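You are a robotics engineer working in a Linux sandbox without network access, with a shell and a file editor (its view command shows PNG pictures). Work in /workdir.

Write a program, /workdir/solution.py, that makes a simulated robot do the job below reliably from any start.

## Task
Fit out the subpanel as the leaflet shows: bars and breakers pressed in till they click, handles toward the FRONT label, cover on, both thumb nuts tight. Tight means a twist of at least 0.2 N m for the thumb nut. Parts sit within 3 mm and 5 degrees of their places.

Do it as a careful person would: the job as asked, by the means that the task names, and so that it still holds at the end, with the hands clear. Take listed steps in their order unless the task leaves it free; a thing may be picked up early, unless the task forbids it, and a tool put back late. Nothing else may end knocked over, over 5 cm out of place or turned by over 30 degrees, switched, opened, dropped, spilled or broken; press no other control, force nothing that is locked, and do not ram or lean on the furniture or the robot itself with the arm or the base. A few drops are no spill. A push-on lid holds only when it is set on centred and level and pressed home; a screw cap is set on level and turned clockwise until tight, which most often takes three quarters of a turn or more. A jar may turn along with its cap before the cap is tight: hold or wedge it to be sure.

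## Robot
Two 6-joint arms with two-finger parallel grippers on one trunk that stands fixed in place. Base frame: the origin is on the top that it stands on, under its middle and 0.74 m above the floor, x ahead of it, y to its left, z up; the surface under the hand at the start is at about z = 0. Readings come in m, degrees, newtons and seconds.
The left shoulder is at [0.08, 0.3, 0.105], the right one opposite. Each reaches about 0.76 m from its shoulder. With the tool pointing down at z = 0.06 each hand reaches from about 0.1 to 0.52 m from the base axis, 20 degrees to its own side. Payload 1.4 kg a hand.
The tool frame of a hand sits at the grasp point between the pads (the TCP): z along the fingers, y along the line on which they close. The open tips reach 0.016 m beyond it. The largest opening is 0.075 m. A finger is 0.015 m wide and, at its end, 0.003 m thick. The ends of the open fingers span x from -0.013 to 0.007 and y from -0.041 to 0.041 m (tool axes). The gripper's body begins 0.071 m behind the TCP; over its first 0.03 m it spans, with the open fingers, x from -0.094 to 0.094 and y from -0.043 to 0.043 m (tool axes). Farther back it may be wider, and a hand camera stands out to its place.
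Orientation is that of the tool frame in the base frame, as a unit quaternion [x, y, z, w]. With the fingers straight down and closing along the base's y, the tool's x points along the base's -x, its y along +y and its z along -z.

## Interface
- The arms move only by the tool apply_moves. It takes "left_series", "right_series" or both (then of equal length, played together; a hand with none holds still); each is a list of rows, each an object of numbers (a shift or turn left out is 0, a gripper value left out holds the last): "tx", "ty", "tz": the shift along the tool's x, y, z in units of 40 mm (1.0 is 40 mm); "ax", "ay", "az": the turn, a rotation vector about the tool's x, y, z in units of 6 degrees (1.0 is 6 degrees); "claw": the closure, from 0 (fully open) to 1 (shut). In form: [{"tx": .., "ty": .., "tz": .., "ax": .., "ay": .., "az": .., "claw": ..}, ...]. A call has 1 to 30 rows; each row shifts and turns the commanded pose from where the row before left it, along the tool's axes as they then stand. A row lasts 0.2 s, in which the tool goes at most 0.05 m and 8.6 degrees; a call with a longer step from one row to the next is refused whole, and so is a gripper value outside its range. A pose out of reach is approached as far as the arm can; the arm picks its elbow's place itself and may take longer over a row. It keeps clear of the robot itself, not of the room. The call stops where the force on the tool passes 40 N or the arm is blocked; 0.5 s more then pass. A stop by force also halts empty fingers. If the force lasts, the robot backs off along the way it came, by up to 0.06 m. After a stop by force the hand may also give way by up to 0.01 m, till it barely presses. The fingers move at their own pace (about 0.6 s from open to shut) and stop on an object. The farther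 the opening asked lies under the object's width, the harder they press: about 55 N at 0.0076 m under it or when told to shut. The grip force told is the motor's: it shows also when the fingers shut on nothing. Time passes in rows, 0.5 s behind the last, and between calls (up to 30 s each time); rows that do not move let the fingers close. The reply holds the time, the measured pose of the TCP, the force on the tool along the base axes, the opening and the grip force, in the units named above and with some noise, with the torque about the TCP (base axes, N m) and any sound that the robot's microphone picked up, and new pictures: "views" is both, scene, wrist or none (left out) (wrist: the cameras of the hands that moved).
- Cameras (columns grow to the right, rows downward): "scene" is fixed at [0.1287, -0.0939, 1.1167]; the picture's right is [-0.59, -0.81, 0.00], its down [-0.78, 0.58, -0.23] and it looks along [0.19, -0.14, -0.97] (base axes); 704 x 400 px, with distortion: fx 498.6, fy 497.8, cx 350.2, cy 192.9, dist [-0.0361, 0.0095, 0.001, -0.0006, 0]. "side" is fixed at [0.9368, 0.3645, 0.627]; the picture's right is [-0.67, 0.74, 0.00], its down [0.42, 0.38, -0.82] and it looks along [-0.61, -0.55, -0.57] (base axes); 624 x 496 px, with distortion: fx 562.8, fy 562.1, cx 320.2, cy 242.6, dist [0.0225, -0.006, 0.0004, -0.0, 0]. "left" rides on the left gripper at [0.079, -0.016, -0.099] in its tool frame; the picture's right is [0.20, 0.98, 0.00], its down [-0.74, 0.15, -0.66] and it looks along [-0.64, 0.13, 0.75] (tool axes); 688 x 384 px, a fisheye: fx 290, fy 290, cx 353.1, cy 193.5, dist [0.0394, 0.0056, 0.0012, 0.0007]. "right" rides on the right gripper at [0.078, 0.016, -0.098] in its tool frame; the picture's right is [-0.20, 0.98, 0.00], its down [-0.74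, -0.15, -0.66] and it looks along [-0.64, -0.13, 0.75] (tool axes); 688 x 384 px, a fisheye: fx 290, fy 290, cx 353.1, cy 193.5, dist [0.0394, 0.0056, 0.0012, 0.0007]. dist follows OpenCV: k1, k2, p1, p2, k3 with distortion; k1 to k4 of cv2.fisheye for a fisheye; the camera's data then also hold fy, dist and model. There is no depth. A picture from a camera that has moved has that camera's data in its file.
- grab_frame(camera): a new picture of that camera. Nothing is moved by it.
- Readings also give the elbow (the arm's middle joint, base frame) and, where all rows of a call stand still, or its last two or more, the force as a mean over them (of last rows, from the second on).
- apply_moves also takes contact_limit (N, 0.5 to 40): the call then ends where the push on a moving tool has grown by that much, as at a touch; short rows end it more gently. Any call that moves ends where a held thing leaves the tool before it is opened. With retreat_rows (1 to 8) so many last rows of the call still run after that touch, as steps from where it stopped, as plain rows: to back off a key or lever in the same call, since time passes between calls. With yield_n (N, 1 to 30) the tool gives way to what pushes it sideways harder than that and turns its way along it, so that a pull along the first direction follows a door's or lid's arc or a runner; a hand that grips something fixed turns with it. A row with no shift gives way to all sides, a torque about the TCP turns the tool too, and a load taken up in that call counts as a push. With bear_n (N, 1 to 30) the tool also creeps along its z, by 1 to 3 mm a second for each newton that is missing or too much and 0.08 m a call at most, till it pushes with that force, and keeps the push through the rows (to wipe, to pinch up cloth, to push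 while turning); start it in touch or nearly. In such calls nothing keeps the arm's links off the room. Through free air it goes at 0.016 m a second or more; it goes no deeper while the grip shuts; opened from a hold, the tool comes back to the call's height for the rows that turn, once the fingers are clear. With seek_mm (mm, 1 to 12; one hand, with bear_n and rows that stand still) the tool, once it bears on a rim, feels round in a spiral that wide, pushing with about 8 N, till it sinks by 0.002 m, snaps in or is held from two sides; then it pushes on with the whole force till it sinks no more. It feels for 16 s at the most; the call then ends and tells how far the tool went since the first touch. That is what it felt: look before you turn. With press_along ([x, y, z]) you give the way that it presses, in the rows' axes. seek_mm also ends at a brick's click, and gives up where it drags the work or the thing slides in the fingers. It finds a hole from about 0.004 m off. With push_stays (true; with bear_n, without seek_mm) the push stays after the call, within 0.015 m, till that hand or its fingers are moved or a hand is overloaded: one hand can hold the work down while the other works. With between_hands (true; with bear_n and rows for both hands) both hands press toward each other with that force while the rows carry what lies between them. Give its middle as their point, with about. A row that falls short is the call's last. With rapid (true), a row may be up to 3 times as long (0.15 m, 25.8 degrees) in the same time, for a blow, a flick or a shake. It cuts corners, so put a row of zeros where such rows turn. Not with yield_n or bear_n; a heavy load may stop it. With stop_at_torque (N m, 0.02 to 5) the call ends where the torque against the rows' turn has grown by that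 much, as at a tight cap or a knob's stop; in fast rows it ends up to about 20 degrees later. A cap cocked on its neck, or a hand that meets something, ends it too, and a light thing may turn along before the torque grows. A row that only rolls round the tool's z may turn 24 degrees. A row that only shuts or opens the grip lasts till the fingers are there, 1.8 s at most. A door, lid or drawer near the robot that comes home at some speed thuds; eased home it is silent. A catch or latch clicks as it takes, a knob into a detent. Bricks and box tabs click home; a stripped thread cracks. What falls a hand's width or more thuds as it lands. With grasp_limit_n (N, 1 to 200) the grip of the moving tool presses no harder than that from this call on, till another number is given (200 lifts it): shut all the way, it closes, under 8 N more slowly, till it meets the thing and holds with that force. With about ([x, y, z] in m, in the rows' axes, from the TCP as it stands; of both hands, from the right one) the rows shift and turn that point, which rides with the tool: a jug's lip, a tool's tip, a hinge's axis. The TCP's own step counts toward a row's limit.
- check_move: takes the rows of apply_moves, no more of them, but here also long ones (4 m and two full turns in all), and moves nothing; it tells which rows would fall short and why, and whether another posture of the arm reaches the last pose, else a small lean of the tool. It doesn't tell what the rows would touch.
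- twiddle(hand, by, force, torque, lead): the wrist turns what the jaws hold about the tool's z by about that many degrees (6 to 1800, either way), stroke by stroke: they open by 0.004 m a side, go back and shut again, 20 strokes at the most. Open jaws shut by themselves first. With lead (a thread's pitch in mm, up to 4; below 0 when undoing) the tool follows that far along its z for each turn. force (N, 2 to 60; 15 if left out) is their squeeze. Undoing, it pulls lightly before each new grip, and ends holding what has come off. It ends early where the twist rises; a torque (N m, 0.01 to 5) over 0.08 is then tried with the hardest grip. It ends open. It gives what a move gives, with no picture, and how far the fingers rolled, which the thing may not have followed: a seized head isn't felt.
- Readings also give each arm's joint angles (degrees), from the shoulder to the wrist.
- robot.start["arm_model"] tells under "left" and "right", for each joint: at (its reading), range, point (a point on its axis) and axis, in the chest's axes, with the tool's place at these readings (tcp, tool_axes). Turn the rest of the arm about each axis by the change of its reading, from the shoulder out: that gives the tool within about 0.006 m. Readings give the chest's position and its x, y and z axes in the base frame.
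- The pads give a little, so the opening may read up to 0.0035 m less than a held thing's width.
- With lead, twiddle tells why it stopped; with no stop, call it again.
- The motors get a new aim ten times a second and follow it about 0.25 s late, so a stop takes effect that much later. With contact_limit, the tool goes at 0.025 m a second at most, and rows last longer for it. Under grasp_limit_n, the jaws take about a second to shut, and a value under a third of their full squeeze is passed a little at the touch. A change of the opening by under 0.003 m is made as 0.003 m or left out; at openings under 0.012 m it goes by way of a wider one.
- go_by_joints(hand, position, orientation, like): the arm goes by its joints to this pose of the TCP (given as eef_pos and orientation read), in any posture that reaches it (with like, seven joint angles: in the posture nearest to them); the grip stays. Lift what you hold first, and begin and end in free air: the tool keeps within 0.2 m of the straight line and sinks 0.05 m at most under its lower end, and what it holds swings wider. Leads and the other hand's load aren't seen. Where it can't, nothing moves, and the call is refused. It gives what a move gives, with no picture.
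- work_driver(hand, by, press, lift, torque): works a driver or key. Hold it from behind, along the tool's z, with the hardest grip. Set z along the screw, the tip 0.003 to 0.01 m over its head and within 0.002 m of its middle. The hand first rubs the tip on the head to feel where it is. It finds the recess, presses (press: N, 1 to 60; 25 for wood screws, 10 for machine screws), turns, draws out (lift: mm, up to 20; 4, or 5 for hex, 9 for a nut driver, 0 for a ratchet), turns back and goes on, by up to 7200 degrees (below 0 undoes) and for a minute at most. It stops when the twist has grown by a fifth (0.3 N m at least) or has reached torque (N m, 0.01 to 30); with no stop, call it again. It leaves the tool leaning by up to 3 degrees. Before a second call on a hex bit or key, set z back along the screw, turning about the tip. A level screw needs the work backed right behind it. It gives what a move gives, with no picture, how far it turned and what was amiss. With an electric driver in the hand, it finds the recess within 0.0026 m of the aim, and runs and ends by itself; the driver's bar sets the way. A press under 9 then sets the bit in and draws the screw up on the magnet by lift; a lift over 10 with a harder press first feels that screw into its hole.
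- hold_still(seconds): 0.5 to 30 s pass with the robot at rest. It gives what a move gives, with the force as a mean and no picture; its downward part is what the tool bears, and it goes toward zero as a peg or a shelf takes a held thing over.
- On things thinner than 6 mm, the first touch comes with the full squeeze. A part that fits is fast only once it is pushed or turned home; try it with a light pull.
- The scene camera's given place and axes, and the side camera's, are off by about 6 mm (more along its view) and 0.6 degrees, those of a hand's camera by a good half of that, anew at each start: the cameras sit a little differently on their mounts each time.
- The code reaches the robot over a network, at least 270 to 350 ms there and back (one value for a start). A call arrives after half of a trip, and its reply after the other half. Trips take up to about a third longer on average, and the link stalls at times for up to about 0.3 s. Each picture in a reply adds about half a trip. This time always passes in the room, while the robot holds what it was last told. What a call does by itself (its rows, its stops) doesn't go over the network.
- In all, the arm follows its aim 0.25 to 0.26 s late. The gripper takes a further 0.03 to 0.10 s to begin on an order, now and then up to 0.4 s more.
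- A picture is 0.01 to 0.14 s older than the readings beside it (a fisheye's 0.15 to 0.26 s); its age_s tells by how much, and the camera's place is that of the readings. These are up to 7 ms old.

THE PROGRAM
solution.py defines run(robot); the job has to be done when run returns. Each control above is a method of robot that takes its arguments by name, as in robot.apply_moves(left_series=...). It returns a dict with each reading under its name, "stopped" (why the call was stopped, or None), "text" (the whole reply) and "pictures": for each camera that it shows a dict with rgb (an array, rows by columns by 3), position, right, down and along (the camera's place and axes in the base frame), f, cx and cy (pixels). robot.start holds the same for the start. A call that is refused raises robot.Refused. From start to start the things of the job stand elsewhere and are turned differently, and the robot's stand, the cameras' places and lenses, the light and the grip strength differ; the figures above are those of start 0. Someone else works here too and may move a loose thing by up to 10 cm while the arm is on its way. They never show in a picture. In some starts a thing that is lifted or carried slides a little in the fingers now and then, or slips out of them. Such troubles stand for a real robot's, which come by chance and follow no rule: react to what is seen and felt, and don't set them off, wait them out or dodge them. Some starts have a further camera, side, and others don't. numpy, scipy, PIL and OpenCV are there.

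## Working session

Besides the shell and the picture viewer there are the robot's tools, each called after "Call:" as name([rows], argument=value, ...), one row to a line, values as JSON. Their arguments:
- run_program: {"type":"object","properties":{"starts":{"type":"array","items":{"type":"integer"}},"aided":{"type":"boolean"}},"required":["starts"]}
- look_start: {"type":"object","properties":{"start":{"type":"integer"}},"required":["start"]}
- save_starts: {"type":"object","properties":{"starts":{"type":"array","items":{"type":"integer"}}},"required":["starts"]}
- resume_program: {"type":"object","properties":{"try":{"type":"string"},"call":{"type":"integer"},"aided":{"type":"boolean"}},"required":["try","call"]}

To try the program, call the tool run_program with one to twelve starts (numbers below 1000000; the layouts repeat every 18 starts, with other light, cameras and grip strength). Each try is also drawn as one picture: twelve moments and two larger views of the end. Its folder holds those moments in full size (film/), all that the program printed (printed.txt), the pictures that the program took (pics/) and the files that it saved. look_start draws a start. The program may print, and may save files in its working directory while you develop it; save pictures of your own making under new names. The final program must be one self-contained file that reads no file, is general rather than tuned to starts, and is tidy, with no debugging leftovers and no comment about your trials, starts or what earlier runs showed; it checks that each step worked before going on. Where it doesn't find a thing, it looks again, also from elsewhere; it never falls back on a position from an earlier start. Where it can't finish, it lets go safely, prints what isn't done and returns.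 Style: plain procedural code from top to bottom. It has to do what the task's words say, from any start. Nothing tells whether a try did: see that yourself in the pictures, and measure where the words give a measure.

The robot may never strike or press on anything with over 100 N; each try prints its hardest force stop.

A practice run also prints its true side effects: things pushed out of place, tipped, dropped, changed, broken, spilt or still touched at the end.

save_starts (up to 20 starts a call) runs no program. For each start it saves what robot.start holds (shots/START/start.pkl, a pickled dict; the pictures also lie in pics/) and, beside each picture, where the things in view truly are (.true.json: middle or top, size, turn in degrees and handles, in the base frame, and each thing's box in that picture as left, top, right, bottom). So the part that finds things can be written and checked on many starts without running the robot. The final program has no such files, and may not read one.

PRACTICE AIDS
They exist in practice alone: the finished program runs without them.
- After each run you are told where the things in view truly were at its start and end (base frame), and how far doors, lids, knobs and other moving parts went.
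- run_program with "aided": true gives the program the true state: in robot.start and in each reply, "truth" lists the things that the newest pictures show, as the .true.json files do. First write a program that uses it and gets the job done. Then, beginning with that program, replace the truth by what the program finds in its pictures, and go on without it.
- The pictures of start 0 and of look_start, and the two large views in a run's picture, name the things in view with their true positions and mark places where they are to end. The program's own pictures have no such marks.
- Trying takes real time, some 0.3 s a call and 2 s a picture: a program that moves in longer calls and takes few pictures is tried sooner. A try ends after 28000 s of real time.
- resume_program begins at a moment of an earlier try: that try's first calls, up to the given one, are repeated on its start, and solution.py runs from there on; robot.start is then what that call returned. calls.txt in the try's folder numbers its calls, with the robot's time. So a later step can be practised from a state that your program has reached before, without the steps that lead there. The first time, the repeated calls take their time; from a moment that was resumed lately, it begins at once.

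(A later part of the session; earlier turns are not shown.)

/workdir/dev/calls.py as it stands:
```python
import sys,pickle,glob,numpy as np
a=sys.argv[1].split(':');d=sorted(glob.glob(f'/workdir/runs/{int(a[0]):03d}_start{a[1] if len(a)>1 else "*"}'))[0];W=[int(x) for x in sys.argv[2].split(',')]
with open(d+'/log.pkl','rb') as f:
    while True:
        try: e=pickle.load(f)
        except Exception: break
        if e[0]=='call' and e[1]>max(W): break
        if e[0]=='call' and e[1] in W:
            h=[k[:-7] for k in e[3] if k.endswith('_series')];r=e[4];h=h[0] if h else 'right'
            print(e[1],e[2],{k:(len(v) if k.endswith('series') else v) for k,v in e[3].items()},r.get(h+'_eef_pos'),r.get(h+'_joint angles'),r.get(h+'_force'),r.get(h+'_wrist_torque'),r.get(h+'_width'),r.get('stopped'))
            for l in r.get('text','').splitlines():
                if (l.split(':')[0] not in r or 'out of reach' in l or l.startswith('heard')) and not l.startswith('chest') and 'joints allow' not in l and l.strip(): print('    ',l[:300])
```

```bash
cd /workdir; export OMP_NUM_THREADS=1; python dev/tv.py 044:107 130-215 | cut -c1-220 | head -90
```

```text
[132] == silver st4 [ 415 -467] right g20/12 cost 3.8 real 509 cpu 76 t 450
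[134] look sil 0.70/6.1/374 BAD
[135] look sil 0.71/6.6/386 BAD
[135] LOST silver [ 415. -467. 41.]
[135] PRINT Setback: the silver part is not seen where it should be
[135] == draw back
[138] == survey ['silver']
[140] inspect [ 425. -480.] 0
[142] found silver silver 4 4 [ 407 -480] su 0.70 sc 1.00
[144] surveyed missing [] real 540
[144] == silver st4 [ 411 -473] right g22/0 cost 5.2 real 541 cpu 81 t 483
[146] look sil 0.56/5.6/356
[148] look sil 0.80/1.7/196
[149] down [1.6 0.3 -2.7 0.6 -0.2 1.4]
[150] width 0.0091
[152] look sil NONE
[152] goal table st0 [ 300 -510] in hand [-2.2 0 2.1 0 0.3 0.0]
[152] PRINT Setback: no clear way was found
[152] == draw back
[155] look sil NONE
[155] goal table st0 [ 440 -400] in hand [-2.2 0 2.1 0 0.3 0.0]
[155] PRINT Setback: no clear way was found
[155] == draw back
[158] look sil NONE
[158] goal table st0 [410 60] in hand [-2.2 0 2.1 0 0.3 0.0]
[158] PRINT Setback: no clear way was found
[158] == draw back
[161] look sil NONE
[161] goal table st0 [ 410 -480] in hand [-2.2 0 2.1 0 0.3 0.0]
[161] PRINT Setback: no clear way was found
[161] == draw back
[164] look sil NONE
[164] goal table st4 [131 118] in hand [-2.2 0 2.1 0 0.3 0.0]
[164] PRINT Setback: no clear way was found
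[164] == draw back
[167] look sil NONE
[167] goal table st4 [131 68] in hand [-2.2 0 2.1 0 0.3 0.0]
[167] PRINT Setback: no clear way was found
[167] == draw back
[170] look sil NONE
[170] goal table st4 [ 256 -405] in hand [-2.2 0 2.1 0 0.3 0.0]
[170] PRINT Setback: no clear way was found
[170] == draw back
[173] look sil NONE
[173] goal table st4 [ 412 -470] in hand [-2.2 0 2.1 0 0.3 0.0]
[173] PRINT Setback: no clear way was found
[173] == draw back
[176] look sil NONE
[176] goal table st4 [ 412 -470] in hand [-2.2 0 2.1 0 0.3 0.0]
[176] PRINT Setback: no clear way was found
[176] == draw back
[179] look sil NONE
[179] goal table st4 [ 412 -470] in hand [-2.2 0 2.1 0 0.3 0.0]
[179] PRINT Setback: no clear way was found
[179] == draw back
[182] look sil NONE
[182] goal table st4 [ 412 -470] in hand [-2.2 0 2.1 0 0.3 0.0]
[182] PRINT Setback: no clear way was found
[182] == draw back
[185] look sil NONE
[185] goal table st4 [ 412 -470] in hand [-2.2 0 2.1 0 0.3 0.0]
[185] PRINT Setback: no clear way was found
[185] == draw back
[188] look sil NONE
[188] goal table st4 [ 412 -470] in hand [-2.2 0 2.1 0 0.3 0.0]
[188] PRINT Setback: no clear way was found
[188] == draw back
[191] look sil NONE
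[191] goal table st4 [ 412 -470] in hand [-2.2 0 2.1 0 0.3 0.0]
[191] PRINT Setback: no clear way was found
[191] == draw back
[194] look sil NONE
[194] goal table st4 [ 412 -470] in hand [-2.2 0 2.1 0 0.3 0.0]
[194] PRINT Setback: no clear way was found
[194] == draw back
[197] look sil NONE
[197] goal table st4 [ 412 -470] in hand [-2.2 0 2.1 0 0.3 0.0]
[197] PRINT Setback: no clear way was found
[197] == draw back
[200] look sil NONE
[200] goal table st4 [ 412 -470] in hand [-2.2 0 2.1 0 0.3 0.0]
[200] PRINT Setback: no clear way was found
[200] == draw back
[203] look sil NONE
[203] goal table st4 [ 412 -470] in hand [-2.2 0 2.1 0 0.3 0.0]
[203] PRINT Setback: no clear way was found
[203] == draw back
[206] look sil NONE
[206] goal table st4 [ 412 -470] in hand [-2.2 0 2.1 0 0.3 0.0]
[206] PRINT Setback: no clear way was found
```

View /workdir/runs/044_start107/film.png

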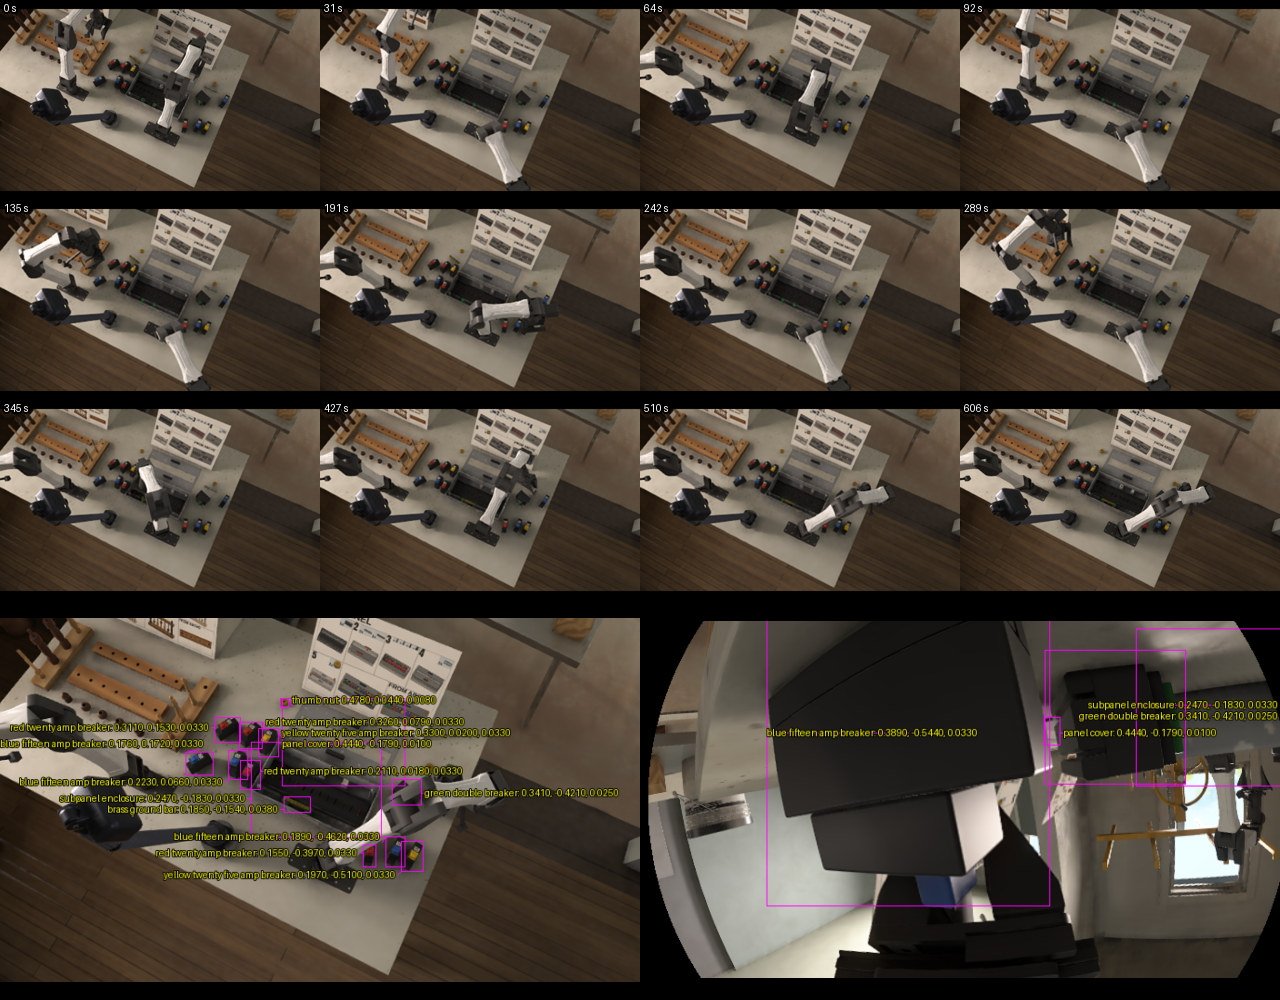

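```bash
cd /workdir; export OMP_NUM_THREADS=1; python dev/tv.py 044:107 60-133 | cut -c1-220 | grep -v inspect | tail -50; python dev/calls.py 044:107 145,147,149,150,151,152,153,154 | cut -c1-300
```

```text
[68] found red red 0 0 [307 152] su 0.86 sc 0.64
[70] found blue blue 0 0 [220 64] su 0.85 sc 0.37
[73] surveyed missing [] real 347
[73] == brass st0 [402 57] right g2/0 cost 0.7 real 348 cpu 64 t 310
[76] look bra 0.78/2.2/588
[78] look bra 0.75/3.4/570
[79] down [-1.6 0.4 -1.5 0 -0.2 0.1]
[80] width 0.0091
[82] look bra 0.71/0.3/467
[82] goal 0 in hand [1.8 0.1 -0.3 0 0.2 0]
[84] look bra 0.73/1.8/483 enc 0.70/1.6/2175
[86] look bra 0.74/1.2/490 enc 0.70/0.6/2039
[86] off [-0.9 1 1.5 0.2 0.2 0.4]
[89] look bra 0.72/0.7/494 enc 0.72/0.6/2026
[89] off [0.1 -0.1 1.7 -0.1 0 -0.7]
[91] look bra 0.74/0.6/498 enc 0.69/0.9/1934
[91] off [-0.2 -0.3 -0.5 -0.2 -0.1 -0.2]
[93] bear [-4 0 -1.0] F [-0.2 -5.7 -0.5] off [2 -2.4 0.8 -0.3 -0.8 0.2]
[94] bear [-2 3.5 -3.0] F [-3.7 -3.5 0.8] off [0.8 -3 0.3 -0.8 -0.1 0.3]
[95] bear [-4 2 -1.5] F [-0.4 -2.3 0.2] off [1.8 -3.1 0.9 -1 0.1 0.4]
[96] bear [-4 2 -3.0] F [-3 -3.8 1.7] off [2.2 -2.4 0.6 -1 -0.1 -0.1]
[97] bear [-1 4.5 -2.0] F [-3.3 -0.9 2.5] off [0.4 -2.5 1.4 -0.4 0 -0.4]
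[98] >> heard: snap
[98] bear [-1 2.5 -6.0] F [-0.3 0.6 6.2] off [0.9 -1.1 1.4 -0.3 -0.4 0.2]
[102] look bra 0.75/0.5/599 enc 0.57/1.8/2706
[102] off [-0.3 -0.2 0.7 -0.5 -0.1 0.2]
[102] == silver st0 [ 431 -446] right g0/0 cost 0.5 real 430 cpu 68 t 378
[104] look sil 0.71/2.4/389
[104] PRINT Setback: the silver part is not of the colour or not the way round that it seemed
[104] == draw back
[107] == silver st2 [ 431 -446] right g32/0 cost 5.7 real 441 cpu 70 t 390
[109] look sil 0.76/3.6/279
[111] look sil 0.79/1.9/217
[113] down [-1 0.8 -1.3 -0.2 -0.3 -0.2]
[114] width 0.0089
[116] look sil 0.71/1.4/186
[116] goal table st4 [ 414 -473] in hand [0.1 0.1 1 -0.4 -0.8 -0.4]
[118] look sil 0.73/2.8/190
[124] look sil 0.51/3.2/177
[124] == silver st4 [ 412 -472] right g22/0 cost 2.7 real 490 cpu 74 t 430
[126] look sil 0.59/7.3/363 BAD
[127] look sil 0.47/5.4/372
[129] look sil 0.76/2.1/193
[129] PRINT Setback: a pose is out of reach
[129] == draw back
[132] == silver st4 [ 415 -467] right g20/12 cost 3.8 real 509 cpu 76 t 450
145 apply_moves {'right_series': 28, 'grasp_limit_n': 200} [0.4018, -0.4939, 0.1071] [-45.4, 31.6, 0.0, 76.0, 85.8, 37.4, -112.2] [-1.8, 2.7, -1.8] [-0.01, 0.0, -0.01] 0.0274 None
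147 apply_moves {'right_series': 6} [0.399, -0.4954, 0.0673] [-45.7, 36.4, 0.0, 78.1, 83.7, 37.9, -114.0] [0.1, -0.4, 1.1] [0.07, -0.01, -0.04] 0.0274 None
149 apply_moves {'right_series': 6} [0.4034, -0.4914, 0.0485] [-44.7, 40.9, 0.0, 75.7, 85.8, 38.7, -117.8] [-1.3, 1.2, -0.4] [0.01, 0.01, 0.04] 0.0274 None
150 apply_moves {'right_series': 2, 'grasp_limit_n': 200} [0.4033, -0.4913, 0.0477] [-44.7, 41.1, 0.0, 75.5, 85.9, 38.6, -117.8] [-1.6, 1.8, -0.6] [0.0, 0.01, -0.01] 0.0091 None
151 apply_moves {'right_series': 3} [0.4031, -0.4917, 0.0478] [-44.8, 41.1, 0.0, 75.5, 85.9, 38.6, -117.7] [-0.6, 1.5, 0.2] [0.02, 0.03, 0.03] 0.0091 None
152 apply_moves {'right_series': 1, 'views': 'wrist'} [0.4031, -0.4917, 0.0478] [-44.8, 41.1, 0.0, 75.5, 85.9, 38.6, -117.7] [-1.5, 1.1, -0.2] [-0.03, -0.04, 0.0] 0.0091 None
153 apply_moves {'right_series': 3} [0.4031, -0.4923, 0.048] [-44.8, 41.3, 0.0, 75.2, 86.2, 38.7, -117.7] [-2.3, 2.0, 0.4] [0.01, 0.01, -0.01] 0.0091 None
154 apply_moves {'right_series': 3} [0.4032, -0.4923, 0.0481] [-44.8, 41.2, 0.0, 75.2, 86.2, 38.7, -117.7] [-1.3, 0.1, -0.5] [0.04, -0.02, -0.03] 0.0091 None
```

```bash
cd /workdir; export OMP_NUM_THREADS=1; python dev/tv.py 044:109 | grep -n -E "LOST|PRINT|recover|survey|green|makeshift|CAP|END" | cut -c1-200 | head -70
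```

```text
1:044_start109 |0 SURVEY 102:real 473 |102 si0R >1 |128 br0R >0 |157 re0R >3 |184 gr0R >2 LOST green [ 368. -440.  120.] !193:a has slipped out of fingers |196 SURVEY 215:recover green 5 score 0.41 up
```

View /workdir/runs/044_start109/film.png

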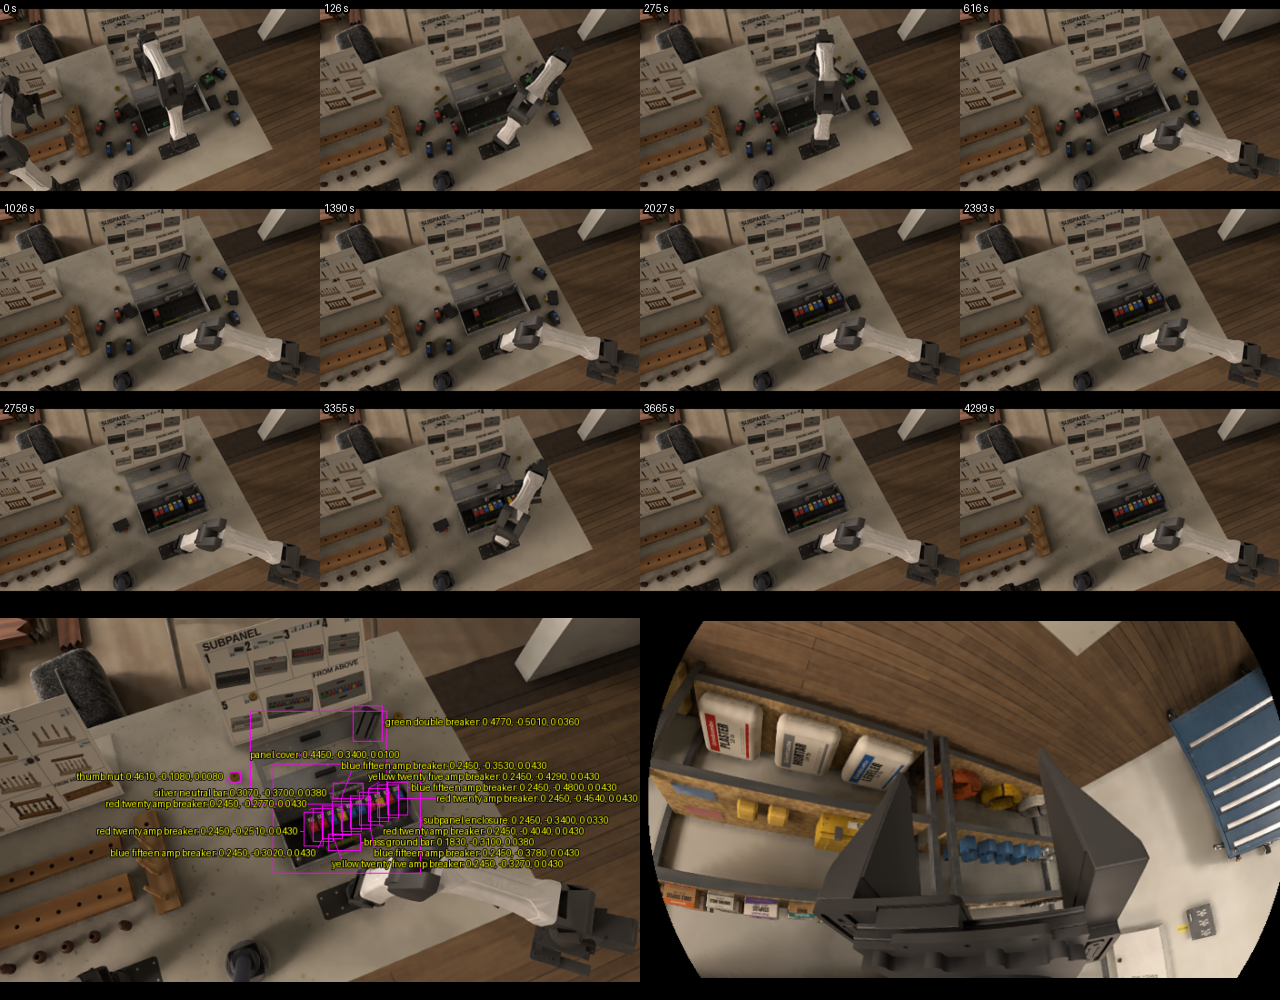

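```bash
cd /workdir; export OMP_NUM_THREADS=1; grep -E "LOST|PRINT|recover|survey|green|makeshift|CAP|END" runs/044_start109/trace.txt | cut -c1-200 | head -70; python dev/tv.py 044:109 184-260 | cut -c1-150 | head -60; cat src/65_finding.py
```

```text
[0] == survey ['blue', 'brass', 'cover', 'green', 'nut', 'red', 'silver', 'yellow', 'enclosure']
[28] found green green 0 0 [ 329 -573] su 0.84 sc 0.72
[102] surveyed, missing [] real 473
[184] == green st0 [ 326 -576] right g0/0 cost 0.1 real 701 cpu 114 t 583
[193] LOST green [ 368. -440.  120.]
[193] PRINT Setback: a part has slipped out of the fingers
[196] == survey ['green']
[215] == recover green 5 score 0.41 up [-0.4, 0.4, -0.8] [ 262. -470.   19.]
[225] == recover green 5 score 0.12 up [-0.4, 0.2, -0.9] [ 268. -356.   52.]
[288] == recover green 5 score 0.34 up [-0.0, 0.0, -1.0] [ 196. -233.   35.]
[298] == recover green 5 score -0.04 up [0.5, 0.8, -0.2] [  86. -354.   43.]
[380] == recover green 5 score 0.09 up [0.4, -0.2, -0.9] [ 228. -350.   41.]
[391] == recover green 5 score -0.19 up [-0.8, -0.3, -0.5] [ 286. -209.   43.]
[393] surveyed, missing ['green'] real 1501
[677] LOST yellow [ 202. -580.   12.]
[677] PRINT Setback: no part that is due is found within reach
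[680] == survey ['green', 'red']
[700] == recover green 5 score 0.27 up [0.6, 0.2, -0.8] [ 290. -382.   45.]
[710] == recover green 5 score 1.02 up [1.0, -0.0, 0.0] [ 203. -548.   -3.]
[846] surveyed, missing ['red'] real 2754
[846] == green st2 [ 202 -580] right g62/6 cost 4.7 real 2756 cpu 440 t 2674
[863] == green st2 [250 -74] right g56/0 cost 3.6 real 2800 cpu 445 t 2713
[880] LOST green [282. -71.  24.]
[880] PRINT Setback: the green part is not seen where it should be
[883] == survey ['green', 'red']
[901] == recover green 5 score 0.43 up [-0.1, 0.1, -1.0] [ 294. -211.   37.]
[911] == recover green 5 score 0.38 up [1.0, -0.1, -0.1] [ 295. -214.   32.]
[970] == recover green 5 score 0.59 up [0.9, -0.2, -0.5] [  61. -260.   19.]
[980] == recover green 5 score -0.03 up [0.9, -0.1, -0.5] [  58. -262.   10.]
[1063] == recover green 5 score 0.39 up [-0.6, -0.2, -0.8] [ 202. -375.   43.]
[1073] == recover green 5 score -0.36 up [0.8, -0.3, 0.4] [  77. -349.   43.]
[1075] surveyed, missing ['green'] real 3545
[1122] PRINT Setback: no part that is due is found within reach
[1125] == survey ['green']
[1142] == recover green 5 score 0.33 up [0.4, -0.1, -0.9] [ 305. -214.   43.]
[1152] == recover green 5 score 0.40 up [-0.5, 0.8, -0.3] [ 194. -238.   28.]
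[1210] == recover green 5 score 0.26 up [0.8, -0.3, -0.6] [  64. -263.   22.]
[1220] == recover green 5 score 0.15 up [1.0, -0.1, -0.2] [  59. -238.   18.]
[1279] CAP
[1279] END real 4205 cpu 759 t 4299
[184] look red 0.80/0.5/532 enc 0.67/1.3/2070
[184] off [0.6 0.3 0.5 0.7 -0.3 0]
[184] == green st0 [ 326 -576] right g0/0 cost 0.1 real 701 cpu 114 t 583
[186] look gre 0.84/1.2/1020
[188] look gre 0.80/1.6/1102
[189] down [-0.6 -1.7 0.8 0.2 0.1 0.2]
[190] width 0.0437
[192] look gre 0.82/0.9/1103
[192] goal 2 in hand [0.8 -0.3 -0.8 -0.3 -0.1 0.1]
[193] >> stopped in row 8 (right hand): the held thing left the tool; the commanded pose is now the measured one
[193] LOST green [ 368. -440. 120.]
[193] PRINT Setback: a part has slipped out of the fingers
[193] == draw back
[196] == survey ['green']
[199] inspect [ 368. -440.] 0
[201] inspect [157. -36.] 0
[203] inspect [ 72. -571.] 0
[215] == recover green 5 score 0.41 up [-0.4 0.4 -0.8] [ 262. -470. 19.]
[225] == recover green 5 score 0.12 up [-0.4 0.2 -0.9] [ 268. -356. 52.]
[227] inspect [ 481. -449.] 60
[229] inspect [ 356. -324.] 60
[231] inspect [ 106. -324.] 60
[235] inspect [ 106. -449.] 60
[239] inspect [ 368. -440.] 60
[241] inspect [ 118. -561.] 60
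[243] inspect [ 231. -699.] 60
[245] inspect [ 356. -699.] 60
[247] inspect [ 106. -699.] 60
[249] inspect [231. 51.] 60
[253] inspect [356. 51.] 60
[258] inspect [106. 51.] 60
# ---------------------------------------------------------------- finding things

POLE = np.array([-0.02, 0.0])


def stances_for(kind):
    """The poses in which a thing can rest on the table, the usual ones first."""
    turns = [np.eye(4)]
    if kind in PAINT:
        turns += [spin(Y, 90), spin(Y, -90), spin(X, 90), spin(X, -90)]
    elif kind in BARS:
        turns += [spin(X, 90), spin(X, 180), spin(Y, 90), spin(Y, -90)]
    elif kind == "nut":
        turns += [spin(X, 180), spin(Y, 90)]
    corners = [transform(turn, SHAPES[kind]["points"]) for turn in turns]
    return [shift(*-(c.max(0) + c.min(0))[:2] / 2, -c[:, Z].min()) @ turn for turn, c in zip(turns, corners)]


def levelled(pose, stance):
    """The pose flat on the table, in this stance, that is nearest to a pose."""
    level = pose @ inv(stance)
    return shift(*level[:2, 3]) @ spin(Z, np.degrees(np.arctan2(level[1, 0], level[0, 0]))) @ stance


def is_round(kind, pose):
    """Whether a thing that rests so looks the same however it is turned on the table."""
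    return kind == "nut" and abs(pose[Z, Z]) > 0.7


STANCES = {kind: stances_for(kind) for kind in SHAPES}


def tint_of(colours):
    light = colours.mean(-1, keepdims=True)
    return (colours - light) / (light + 0.15)


def misfit(seen, colour):
    """From 0 to 1: how unlike a colour, in light or shade, are the colours seen (relative to the table's)."""
    wanted = np.asarray(colour, np.float32) / np.float32(TABLE)
    light, wanted_light = seen.mean(-1, keepdims=True), wanted.mean(-1, keepdims=True)
    tint, wanted_tint = tint_of(seen), tint_of(wanted)
    share = (tint * wanted_tint).sum(-1, keepdims=True) / ((wanted_tint ** 2).sum(-1, keepdims=True) + 1e-6)
    off_tint = norm(tint - np.clip(share, 0.55, 1.3) * wanted_tint, axis=-1)
    lighter = np.log((light + 0.1) / (wanted_light + 0.1))
    off_light = np.maximum(-lighter - 0.65, (lighter - 0.25) * (wanted_light < 0.5))[..., 0]
    return np.clip(np.maximum((off_tint - 0.08) / 0.22, off_light / 0.3), 0, 1)


def robot_spheres(camera):
    """Centres, in the camera's frame, and radii of spheres that cover the robot, save the camera's own hand."""
    spheres = [(*POLE, 0.02, 0.065)]
    for hand, arm in arms.items():
        chain = [link[:3, 3] for link in arm["parent"]["pose"] @ np.array(links(hand, arm["joints"]))]
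        spheres += [(x, 0.3 * SIDE[hand] + y, 0, 0.035) for x in (0.025, 0.06) for y in np.linspace(-0.09, 0.09, 7)]
        joints = [chain[0] * (1, 1, 0), *chain[1:5]][:4 if camera["parent"] is arm else 5]
        spheres += [(*p, 0.06) for a, b in zip(joints, joints[1:]) for p in np.linspace(a, b, 7)]
        if camera["parent"] is not arm:
            spheres += [(*p, 0.025) for p in transform(where(arm), hand_points(hand, arm["width"])[::2])]
    spheres = np.array(spheres)
    centres = transform(inv(where(camera)), spheres[:, :3])
    outside = norm(centres, axis=1) > 1.2 * spheres[:, 3]
    return centres[outside], spheres[outside, 3]


def compare(picture, camera, without=()):
    """Set a picture against what is known: for each pixel, its colour and how far that is unexplained."""
    height, width = picture["rgb"].shape[:2]
    pixels = np.stack(np.meshgrid(np.arange(width), np.arange(height)), -1).reshape(-1, 2).astype(float)
    rays, scene, eye = sight_lines(picture, pixels), scenery(camera, without), where(camera)
    depth, body, _, colour, _ = map(np.concatenate, zip(*(cast(scene, some) for some in np.array_split(rays, 12))))
    places = transform(eye, rays * depth[:, None])
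    shown = in_picture(picture, pixels, 1) & (np.abs(places[:, :2] - (0.4, 0)) < (0.5, 0.85)).all(1)
    shown &= ~np.isin(body, range(len(arms)))
    for sphere in zip(*robot_spheres(camera)):
        shown &= ~passes_near(rays, sphere[0][None], sphere[1])[:, 0]
    colours = cv2.GaussianBlur(picture["rgb"].astype(np.float32), (0, 0), 0.7).reshape(-1, 3)
    bare = colours[shown & (body < 0) & (np.abs(places[:, :2] - (0.3, 0)) < (0.25, 0.4)).all(1)]
    bare = bare if len(bare) > 500 else colours
    low, high = np.quantile(bare.sum(1), (0.5, 0.85))
    seen = colours / np.median(bare[(bare.sum(1) >= low) & (bare.sum(1) <= high)], 0)
    odd = misfit(seen, colour * np.where(body < 0, 1.15, 1)[:, None]) * shown
    return {"picture": picture, "camera": camera, "scene": scene, "eye": eye, "size": (height, width),
            "rays": rays, "depth": depth, "body": body, "shown": shown, "seen": seen, "odd": odd,
            "grain": max(1.5, 0.0035 * picture["f"] / eye[Z, 3]), "merits": {}}


def top_view(shape, stance):
    """Some points of a shape that show from above, their colours, and a ring round it at its foot and top."""
    corners = transform(stance, shape["points"])
    spots = np.random.default_rng(0).uniform(corners.min(0), corners.max(0), (1500, 3))
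    eye = shift(z=3.0) @ DOWN
    rays = transform(inv(eye), spots)
    rays /= norm(rays, axis=1, keepdims=True)
    coarse = {"shape": assemble([s for s in shape["solids"] if s["radius"] > 0.009])}
    depth, body, _, colour, _ = cast({"table": inv(eye), "bodies": [(coarse, inv(eye) @ stance)]}, rays)
    chosen = []
    for paint in np.unique(colour[body == 0], axis=0):
        alike = np.flatnonzero((body == 0) & (colour == paint).all(1))
        chosen += list(alike[:round(np.sqrt(len(alike)) * 0.8)])
    points = transform(eye, rays[chosen] * depth[chosen, None])
    grid = np.array(list(itertools.product((-1, -0.5, 0, 0.5, 1), repeat=2)))
    border = grid[(np.abs(grid) == 1).sum(1) == 1] * (corners.max(0)[:2] + 0.006)
    rings = [np.c_[border, np.full(len(border), z)] for z in (0, np.median(points[:, Z]))]
    return np.concatenate([points, *rings]), colour[chosen]


def pixel_numbers(view, points):
    """Where points of the base frame fall in a view's arrays; the corner pixel stands for all outside."""
    pixels = np.rint(project(view["picture"], transform(inv(view["eye"]), points))).astype(int)
    return np.where(in_picture(view["picture"], pixels, 1), pixels @ (1, view["size"][1]), 0)


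def free_of_solids(view, margin):
    """Which pixels lie more than a margin from every known thing and from every patch of plainly odd colour."""
    taken = ((view["body"] >= 0) | (view["odd"] > 0.9) | ~view["shown"]).reshape(view["size"]).astype(np.uint8)
    taken = cv2.morphologyEx(taken, cv2.MORPH_OPEN, np.ones((int(2 * view["grain"]) | 1,) * 2))
    return cv2.dilate(taken, np.ones((int(2 * margin) | 1,) * 2)) == 0


def busy(view):
    """From 0 to 1 for each pixel on the open table: how much fine detail it has."""
    light, grain = view["seen"].mean(1).reshape(view["size"]).astype(np.float32), view["grain"]
    soft = cv2.GaussianBlur(light, (0, 0), grain)
    detail = cv2.GaussianBlur(np.abs(light - soft) / (soft + 0.1), (0, 0), grain / 2)
    return (np.clip(detail / 0.06, 0, 1) * free_of_solids(view, 2 * grain)).ravel()


def silvery(view):
    """From 0 to 1 for each pixel on the open table: how clearly it is in a narrow streak that is bluer than around."""
    colours, grain = 150 * view["seen"].reshape(*view["size"], 3).astype(np.float32), view["grain"]
    blue = cv2.GaussianBlur(blueness(colours), (0, 0), grain / 3) * free_of_solids(view, 3)
    blue -= cv2.morphologyEx(blue, cv2.MORPH_OPEN, np.ones((int(7 * grain) | 1,) * 2))
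    return (np.clip((blue - 0.01) / 0.03, 0, 1) * free_of_solids(view, 3)).ravel()


def merit(view, colour):
    """For each pixel, how much speaks for a new surface of this colour there."""
    colour = tuple(colour)
    if colour not in view["merits"]:
        news = 0.2 * busy(view) + 0.9 * silvery(view) if colour == SILVER else view["odd"]
        view["merits"][colour] = (news - 1.6 * misfit(view["seen"], colour)) * view["shown"]
    return view["merits"][colour]


def rough_scores(view, guess, poses):
    """How well the colours seen suit a guess's top view at each of these poses: 1 at best."""
    points, colours = guess["top"]
    numbers = pixel_numbers(view, transform(poses, points).reshape(-1, 3)).reshape(len(poses), -1).T
    inside = sum(merit(view, colour)[row] for colour, row in zip(colours, numbers))
    around = np.maximum(merit(view, guess["main colour"])[numbers[len(colours):]], 0).reshape(2, -1, len(poses))
    return inside / len(guess["telling"]) - 0.8 * around.min(0).mean(0)


def guesses_for(view, kind, shape, stance, places):
    """The places and turns at which a thing in this stance might lie, judged by colour alone."""
    points, colours = top_view(shape, stance)
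    telling = np.flatnonzero((misfit(colours / TABLE, TABLE) > 0.5) | (kind == "silver") & (colours == SILVER).all(1))
    anchor = telling[norm(points[telling, :2], axis=1).argmin()]
    guess = {"kind": kind, "shape": shape, "stance": stance, "top": (points, colours), "telling": telling,
             "main colour": np.median(colours[telling], 0)}
    anchors = np.c_[places, np.full(len(places), points[anchor, Z])]
    places = places[merit(view, colours[anchor])[pixel_numbers(view, anchors)] > 0.4]
    if not len(places):
        return []
    count = 1 if is_round(kind, stance) else 72 if shape["radius"] > 0.1 else 36
    turns = spin(Z, np.arange(count) * 360 / count) @ shift(*-points[anchor, :2])
    scores = np.block([[rough_scores(view, guess, shift(*some.T) @ turn)
                        for some in np.array_split(places, len(places) // 2000 + 1)] for turn in turns])
    guesses = []
    for quarter in np.array_split(np.arange(count), min(count, 4)):
        best, turn = scores[quarter].max(0), quarter[scores[quarter].argmax(0)]
        for _ in range(14):
            i = best.argmax()
            if best[i] > 0.25:
                guesses.append({**guess, "pose": shift(*places[i]) @ turns[turn[i]], "score": best[i]})
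                best[norm(places - places[i], axis=1) < 0.02] = 0
    return guesses


def cover_up(view, shape, pose):
    """The pixels at which a shape with this pose in the camera would show, with its depth and colour there."""
    near = np.flatnonzero(passes_near(view["rays"], transform(pose, shape["middle"])[None], shape["radius"])[:, 0])
    alone = {**view["scene"], "bodies": [({"shape": shape}, pose)]}
    depth, body, part, colour, normal = cast(alone, view["rays"][near])
    colour[shape["radii"][part] * view["picture"]["f"] < 3 * depth] = shape["solids"][0]["colour"]
    colour[(colour == SILVER).all(1) & (normal @ view["scene"]["table"][:3, Z] < 0.7)] = TABLE
    shows = (body == 0) & (depth < view["depth"][near]) & view["shown"][near]
    return near[shows], depth[shows], colour[shows], shows.sum() / max((body == 0).sum(), 1)


def try_guess(view, guess):
    """Fit a guess's edges, then reckon how much of the picture it explains. None if too little of it shows."""
    pose = guess["pose"] @ guess["stance"]
    turn = 0.01 if is_round(guess["kind"], pose) else 3 if guess["shape"]["radius"] > 0.1 else 6
    prior = on_table(pose, 3.5, turn) + spread(1.5, 1.5, 1.5, 0.7, 0.7, 0.7)
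    fit = fit_pose(view["picture"], view["scene"], guess, inv(view["eye"]) @ pose, prior)
    if not fit:
        return None
    pixels, depth, colour, share = cover_up(view, guess["shape"], fit["pose"])
    corners = project(view["picture"], transform(fit["pose"], guess["shape"]["points"]))
    if share * in_picture(view["picture"], corners).mean() ** 2 < 0.65:
        return None
    wrong = misfit(view["seen"][pixels], colour)
    gains, telling = view["odd"][pixels] - wrong, misfit(colour / TABLE, TABLE)
    if guess["kind"] == "silver":
        telling = (colour == SILVER).all(1)
        gains = telling * (1.6 * np.maximum(merit(view, SILVER)[pixels], 0) - 0.6)
    return {**guess, **fit, "pixels": pixels, "depth": depth, "wrong": wrong,
            "gain": gains.sum(), "telling": telling.sum()}


def times_refuted(kind, pose):
    return sum(other == kind and norm(place - pose[:2, 3]) < 0.03 for other, place in room["refuted"])


def is_convincing(view, found):
    """Whether a find fits well enough and stands clear of the known things.

    It has to fit the better the odder its stance is, the farther it lies from the enclosure and the arms, and where
    it lies deep in other clutter, such as a leaflet with its pictures of the parts. Silver may mirror any colour.
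    """
    shape, pose = found["shape"], levelled(view["eye"] @ found["pose"], found["stance"])
    needed = {"enclosure": 0.42, "cover": 0.55, "silver": 0.45}.get(found["kind"], 0.66)
    needed += 0.12 * (likelihood(found) == 0) + 0.05 * times_refuted(found["kind"], pose)
    if enclosure():
        needed += max(1.5 * (norm((pose - where(enclosure()))[:2, 3]) - 0.45), 3 * (reach_to(pose[:2, 3]) - 0.56), 0)
    if found["kind"] in (*BARS, "nut"):
        needed += 0.3 * (room["depth in clutter"][cells(pose[:3, 3])] > 0.023)
    if found["kind"] in ("enclosure", "cover"):
        coloured = found["wrong"].mean() < 0.35
    else:
        coloured = found["gain"] > 0.4 * found["telling"]
    if not coloured:
        needed += 0.15 if found["kind"] == "silver" else np.inf
    core = 0.7 * shape["points"] + 0.3 * shape["middle"]
    under = map_things()[cells(transform(pose, core))]
    return found["support"] > needed and np.mean(under > 0.004) < 0.25


def identify(view, kind, pose):
    """Breakers differ only on top: the colour, and the turn from this pose in the camera, that suit the view best."""
    options = [(kind, 0)] + [(other, turn) for other in sorted(set(wanted_kinds())) for turn in (0, 180)
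                             if kind in PAINT and family(other) == family(kind)]
    gains = []
    for other, turn in options:
        pixels, _, colour, _ = cover_up(view, SHAPES[other], pose @ spin(Z, turn))
        gains.append((view["odd"][pixels] - misfit(view["seen"][pixels], colour)).sum())
    gains[0] += 5 + 0.002 * len(pixels)
    return options[np.argmax(gains)]


def adopt(view, found):
    """Add a find to the known things, set flat on the table, and mark its pixels as explained."""
    kind, turn = identify(view, found["kind"], found["pose"])
    pose = levelled(view["eye"] @ found["pose"], found["stance"]) @ spin(Z, turn)
    thing = next((t for t in things if t["kind"] == kind and t["lost"] and not t["seated"]), None)
    if thing is None:
        thing = new_frame(None, pose, MODEL_ERROR, kind=kind, shape=SHAPES[kind], lost=True, seated=False, failures=[])
        things.append(thing)
    reset_frame(thing, None, pose, on_table(pose, 8, 0.01 if is_round(kind, pose) else 3))
    thing["fallen"] = False
    for other in things:
        other["lost"] &= other is not thing and not (other["parent"] is thing and other["seated"])
    room["ground"].append(pose[:2, 3])
    sight(view["picture"], view["camera"], thing)
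    view["scene"] = scenery(view["camera"])
    for key, values in (("odd", found["wrong"]), ("depth", found["depth"]), ("body", len(things) + 1)):
        view[key][found["pixels"]] = values
    view["merits"] = {}
    return thing


def loose_parts():
    return [t for t in things if not t["lost"] and not t["seated"] and t["kind"] != "enclosure"]


def family(kind):
    """The narrow breakers differ in little but their handles' colour, so one may be taken for another."""
    return "breaker" if kind in PAINT and kind != "green" else kind


def wanted_kinds():
    return [seat["kind"] for seat in seats if not seat["part"]]


def missing_kinds():
    """The kinds of which something may yet have to be found."""
    known, wanted = [family(part["kind"]) for part in loose_parts()], wanted_kinds()
    short = {kind for kind in wanted if known.count(family(kind)) < [*map(family, wanted)].count(family(kind))}
    return sorted(short) + ["enclosure"] * (not enclosure())


def enclosure():
    return next((t for t in things if t["kind"] == "enclosure" and not t["lost"]), None)


def places_around(middle, reach, step):
    spans = [np.arange(m - r, m + r, step) for m, r in zip(middle, np.broadcast_to(reach, 2))]
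    return np.stack(np.meshgrid(*spans), -1).reshape(-1, 2)


def likelihood(guess):
    """Parts mostly stand upright, sometimes lie on a side, and only seldom rest otherwise."""
    x, y, z = np.round(guess["stance"][Z, :3])
    on_side = x if guess["kind"] in PAINT else y * (guess["kind"] in BARS)
    return 1.0 if z > 0 else 0.5 * abs(on_side)


def may_rest(kind, stance):
    """Whether a stance is worth looking for: the odd ones once a part was lost, a bar on end only if it was left so."""
    lost = [where(thing) for thing in things if thing["lost"] and thing["kind"] == kind]
    if kind in BARS and abs(stance[Z, X]) > 0.9:
        return any(pose[Z, :3] @ stance[Z, :3] > 0.9 for pose in lost)
    return bool(lost) or len(room["in vain"]) > 20 or likelihood({"kind": kind, "stance": stance}) > 0


def all_guesses(view, kinds, places):
    return [guess for kind in sorted(set(kinds)) for stance in STANCES[kind] if may_rest(kind, stance)
            for guess in guesses_for(view, kind, SHAPES[kind], stance, places)]


def promise(guess):
    return guess["score"] + 0.5 * likelihood(guess)


def find(view, kinds, places):
    """Look among these places for missing things of these kinds, the plainest first."""
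    guesses = all_guesses(view, set(kinds) & set(missing_kinds()), places)
    for _ in range(20):
        guesses = [g for g in guesses if g["kind"] in missing_kinds() and g["score"] > 0.25]
        guesses.sort(key=promise, reverse=True)
        if not guesses:
            return
        reach = 0.4 * guesses[0]["shape"]["radius"] + 0.006
        near = [g for g in guesses if norm(g["pose"][:2, 3] - guesses[0]["pose"][:2, 3]) < reach]
        rivals = [g for k, g in enumerate(near) if sum(other["stance"] is g["stance"] for other in near[:k]) < 2][:8]
        guesses = [g for g in guesses if not any(g is rival for rival in rivals)]
        finds = [found for found in (try_guess(view, rival) for rival in rivals) if found]
        size = max([len(found["pixels"]) for found in finds], default=1)
        best = max(finds, key=lambda f: f["gain"] / size + f["support"] + 0.2 * likelihood(f), default=None)
        if best and is_convincing(view, best):
            adopt(view, best)
            for guess in guesses:
                guess["score"] = rough_scores(view, guess, guess["pose"][None])[0]
```

```bash
cd /workdir; export OMP_NUM_THREADS=1; cat exp/fc0.py; cat exp/fd1.py; ls /tmp/fc | head -80; cat dev/lg.py | head -60
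```

```text
exec(open('/workdir/exp/dr1.py').read().split("if __name__=='__main__' and sys.argv[0].endswith('dr1.py')")[0])
def slim(v):
    p={k:x for k,x in v['picture'].items() if isinstance(k,str) and k!='soft'}
    return dict(picture=p,eye=v['eye'],size=v['size'],shown=v['shown'],depth=v['depth'].astype(np.float32),seen=v['seen'].astype(np.float16),odd=v['odd'].astype(np.float16),
                scene=dict(table=v['scene']['table'],bodies=[({k:f[k] for k in ('shape','joints','kind') if k in f},P) for f,P in v['scene']['bodies']]))
def save(name,V,part,place,truth=None,accepted=None):
    pickle.dump(dict(views=[slim(v) for v in V],state=(belief,arms,cameras,things,dict(room,fixed=room['fixed'].astype(np.float16)),seats,SHAPES['enclosure']),part=[t is part for t in things].index(True),place=place,truth=truth,accepted=accepted),open(f'/tmp/fc/{name}.pkl','wb'))
if sys.argv[1]=='a':
  for i,d in enumerate(ALL):
    V,part=views_of(d);T=[t for c in [v[0] for v in d['views']]+[d['over']] for t in d['R'].C[c][4].get('truth',[]) if kind_of(t)==d['kind']]
    f=f'/workdir/exp/pose_{i}.pkl';acc=pickle.load(open(f,'rb')) if os.path.exists(f) else None
    ref=transform(acc,part['shape']['middle']) if acc is not None else d['at']
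    t=min(T,key=lambda t:norm(ref-t['centre']),default=None)
    save(f'a{i:02d}',V,part,where(part)[:2,3],t,acc);print(i,d['spec'],d['kind'],t and (t['centre'],t['yaw'],t['tilt']),ref.round(3),flush=True)
else:
  for spec,cp,kind in [('041:101',25,'red'),('030:59',245,'yellow'),('030:59',289,'yellow'),('030:60',574,'yellow'),('030:60',611,'yellow'),('030:61',204,'yellow'),('032:74',256,'yellow'),('032:76',372,'yellow'),('032:78',302,'blue'),('030:56',755,'brass'),('032:72',838,'cover'),('037:82',634,'cover')]:
    R=Run(spec,cp+1);R.goto(cp)
    P=[t for t in things if t['kind']==kind and t['lost']][0]
    ns=sorted(n for n in R.M if n<=cp);sc=max(n for n in ns if 'scene' in R.M[n]);hs=[n for n in ns if 'scene' not in R.M[n]][-5:]
    V=[]
    for n in [sc]+hs:
        for k in range(max(n-2,1),n+1):
            if 'left_eef_pos' in R.C[k][4]: take_readings(R.C[k][4])
        cam,f=next(iter(R.M[n].items()));pic=load(f)
        if cam!='scene':
            sight(pic,cameras[cam],arms[cam]);sight(pic,cameras[cam],enclosure())
        V.append(compare(pic,cameras[cam]))
    place=np.mean([transform(v['eye'],[0,0,0])[:2] for v in V[1:]],0)
    l=[l for l in open(R.d+'/trace.txt') if l.startswith(f'[{cp}] == recover')][0];place=np.array(re.findall(r'\[([^\]]*)\]',l)[-1].split(),float)[:2]/1000+(0.02,-0.015)
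    save('b'+spec.replace(':','_')+f'_{cp}',V,P,place);print(spec,cp,kind,place,flush=True)
exec(open('/workdir/exp/fc1.py').read())
REF=pickle.load(open('/workdir/exp/fallen_ref.pkl','rb'))
def err(P,a,b):
    pts=P['shape']['points'];A,B=transform(a,pts),transform(b,pts)
    if P['kind'] in PAINT: return 1000*norm(A-B,axis=1).max()
    return 1000*norm(A[:,None]-B[None],axis=2).min(1).max()
def full(name):
    D,V,P=case(name)
    for v in V:
        h,w=v['size'];v['rays']=sight_lines(v['picture'],np.stack(np.meshgrid(np.arange(w),np.arange(h)),-1).reshape(-1,2).astype(float))
    return D,V,P
def best(V,P,place):
    poses,sc=likely_poses(V,P,place);Q=[polished(V[1:],P,p) for p in poses];k=np.argmax([q[1] for q in Q]);return Q[k][0],Q[k][1],sc[k],sc.max()
def explain(V,P,pose):
    reset_frame(P,None,pose,MODEL_ERROR);P['lost']=False
    for v in V:
        Q=inv(v['eye'])@pose;f=fit_pose(v['picture'],v['scene'],P,Q,VIEW_ERROR);Q=f['pose'] if f else Q
        near=np.flatnonzero(passes_near(v['rays'],transform(Q,P['shape']['middle'])[None],P['shape']['radius'])[:,0])
        d,b,_,c,_=cast({**v['scene'],'bodies':[(P,Q)]},v['rays'][near]);s=(b==0)&(d<v['depth'][near]);n=near[s]
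        v['depth'][n]=d[s];v['odd'][n]=misfit(v['seen'][n],c[s])*v['shown'][n];v['scene']['bodies'].append((dict(P),Q))
if sys.argv[0].endswith('fd1.py'):
  for name in list(REF)[int(sys.argv[2])::2]:
    D,V,P=full(name);t=time.time()
    if sys.argv[1]=='pos':
        pose,ev,sc,top=best(V,P,D['place']);print(name,P['kind'],'err %.0f ev %.2f sc %.2f top %.2f %.0fs'%(err(P,pose,REF[name]),ev,sc,top,time.time()-t),flush=True)
    elif name in ('a00','a03','a04','a08','a13','a14','a16','a20','b030_59_289','b030_60_611','b032_74_256','b032_78_302','b041_101_25','b037_82_634'):
        explain(V,P,REF[name]);out=[]
        for kind in ('red','yellow','silver','nut','brass'):
            q=dict(P,kind=kind,shape=SHAPES[kind],pose=shift(*D['place'],.05),lost=True);pose,ev,sc,top=best(V,q,D['place']);out.append('%s %.2f/%.2f/%.2f'%(kind,ev,sc,top))
        print(name,*out,flush=True)
a00.pkl
a01.pkl
a02.pkl
a03.pkl
a04.pkl
a05.pkl
a06.pkl
a07.pkl
a08.pkl
a09.pkl
a10.pkl
a11.pkl
a12.pkl
a13.pkl
a14.pkl
a15.pkl
a16.pkl
a17.pkl
a18.pkl
a19.pkl
a20.pkl
b030_56_755.pkl
b030_59_245.pkl
b030_59_289.pkl
b030_60_574.pkl
b030_60_611.pkl
b030_61_204.pkl
b032_72_838.pkl
b032_74_256.pkl
b032_76_372.pkl
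b032_78_302.pkl
b037_82_634.pkl
b041_101_25.pkl
exec(open('/workdir/dev/lib.py').read())
def rundir(n,s=None): return sorted(glob.glob(f'/workdir/runs/{int(n):03d}_start{"*" if s is None else s}'))[0]
def readlog(d,upto=1e9):
    L=[]
    with open(d+'/log.pkl','rb') as f:
        while True:
            try: L.append(pickle.load(f))
            except Exception: return L
            if L[-1][0]=='call' and L[-1][1]>upto: return L
def picmap(d,L):
    F=sorted(glob.glob(d+'/pics/*.png'),key=lambda f:int(os.path.basename(f).split('_')[0]));M={0:{}};Q={}
    for f in F:
        n,cam=os.path.basename(f)[:-4].split('_')[:2]
        if int(n)==0: M[0][cam]=f
        else: Q.setdefault(cam,[]).append(f)
    for e in L:
        if e[0]=='call':
            for cam in e[4].get('cams',[]):
                if Q.get(cam): M.setdefault(e[1],{})[cam]=Q[cam].pop(0)
    return M
def view(specs,cols=2,z=1.1,box=None,out='v/m1.png',plain=False,on=None,r=70):
    """specs: list of (dir, calls); on='bra' crops round that kind's fit."""
    ims=[];lab=[]
    for d,calls in specs:
        L=readlog(d,max(calls));M=picmap(d,L)
        for c in calls:
            for cam,f in M.get(c,{}).items():
                E=[e for e in L if e[0]=='fit' and e[1]==c and e[2]==cam];p=load(f);b=box
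                if on:
                    e=[e for e in E if e[3].startswith(on)];e=min(e,key=lambda e:norm(e[4]['pose'][:3,3])) if e else None
                    m=project(p,transform(e[4]['pose'],e[4]['edges']['points'].mean(0))) if e else np.array([344,200]);m=np.clip(m,(r*1.3,r),(688-r*1.3,384-r));b=(m[0]-r*1.3,m[1]-r,m[0]+r*1.3,m[1]+r)
                for pl in ((True,False) if plain=='both' else (plain,)):
                    ims.append(draw(p,[] if pl else [e[4] for e in E],z,b));lab.append(f'{c} {cam[0]} '+' '.join(f"{e[3][:2]}{e[4]['support']:.2f}" for e in E))
    mont(ims,cols,1,out,lab)
if __name__=='__main__' and sys.argv[0].endswith('lg.py'):
    A=sys.argv[1:];specs=[]
    while A and '=' not in A[0]: specs.append((rundir(*A[0].split(':')),[int(x) for x in A[1].split(',')]));A=A[2:]
    view(specs,**eval('dict('+' '.join(A)+')'))
```

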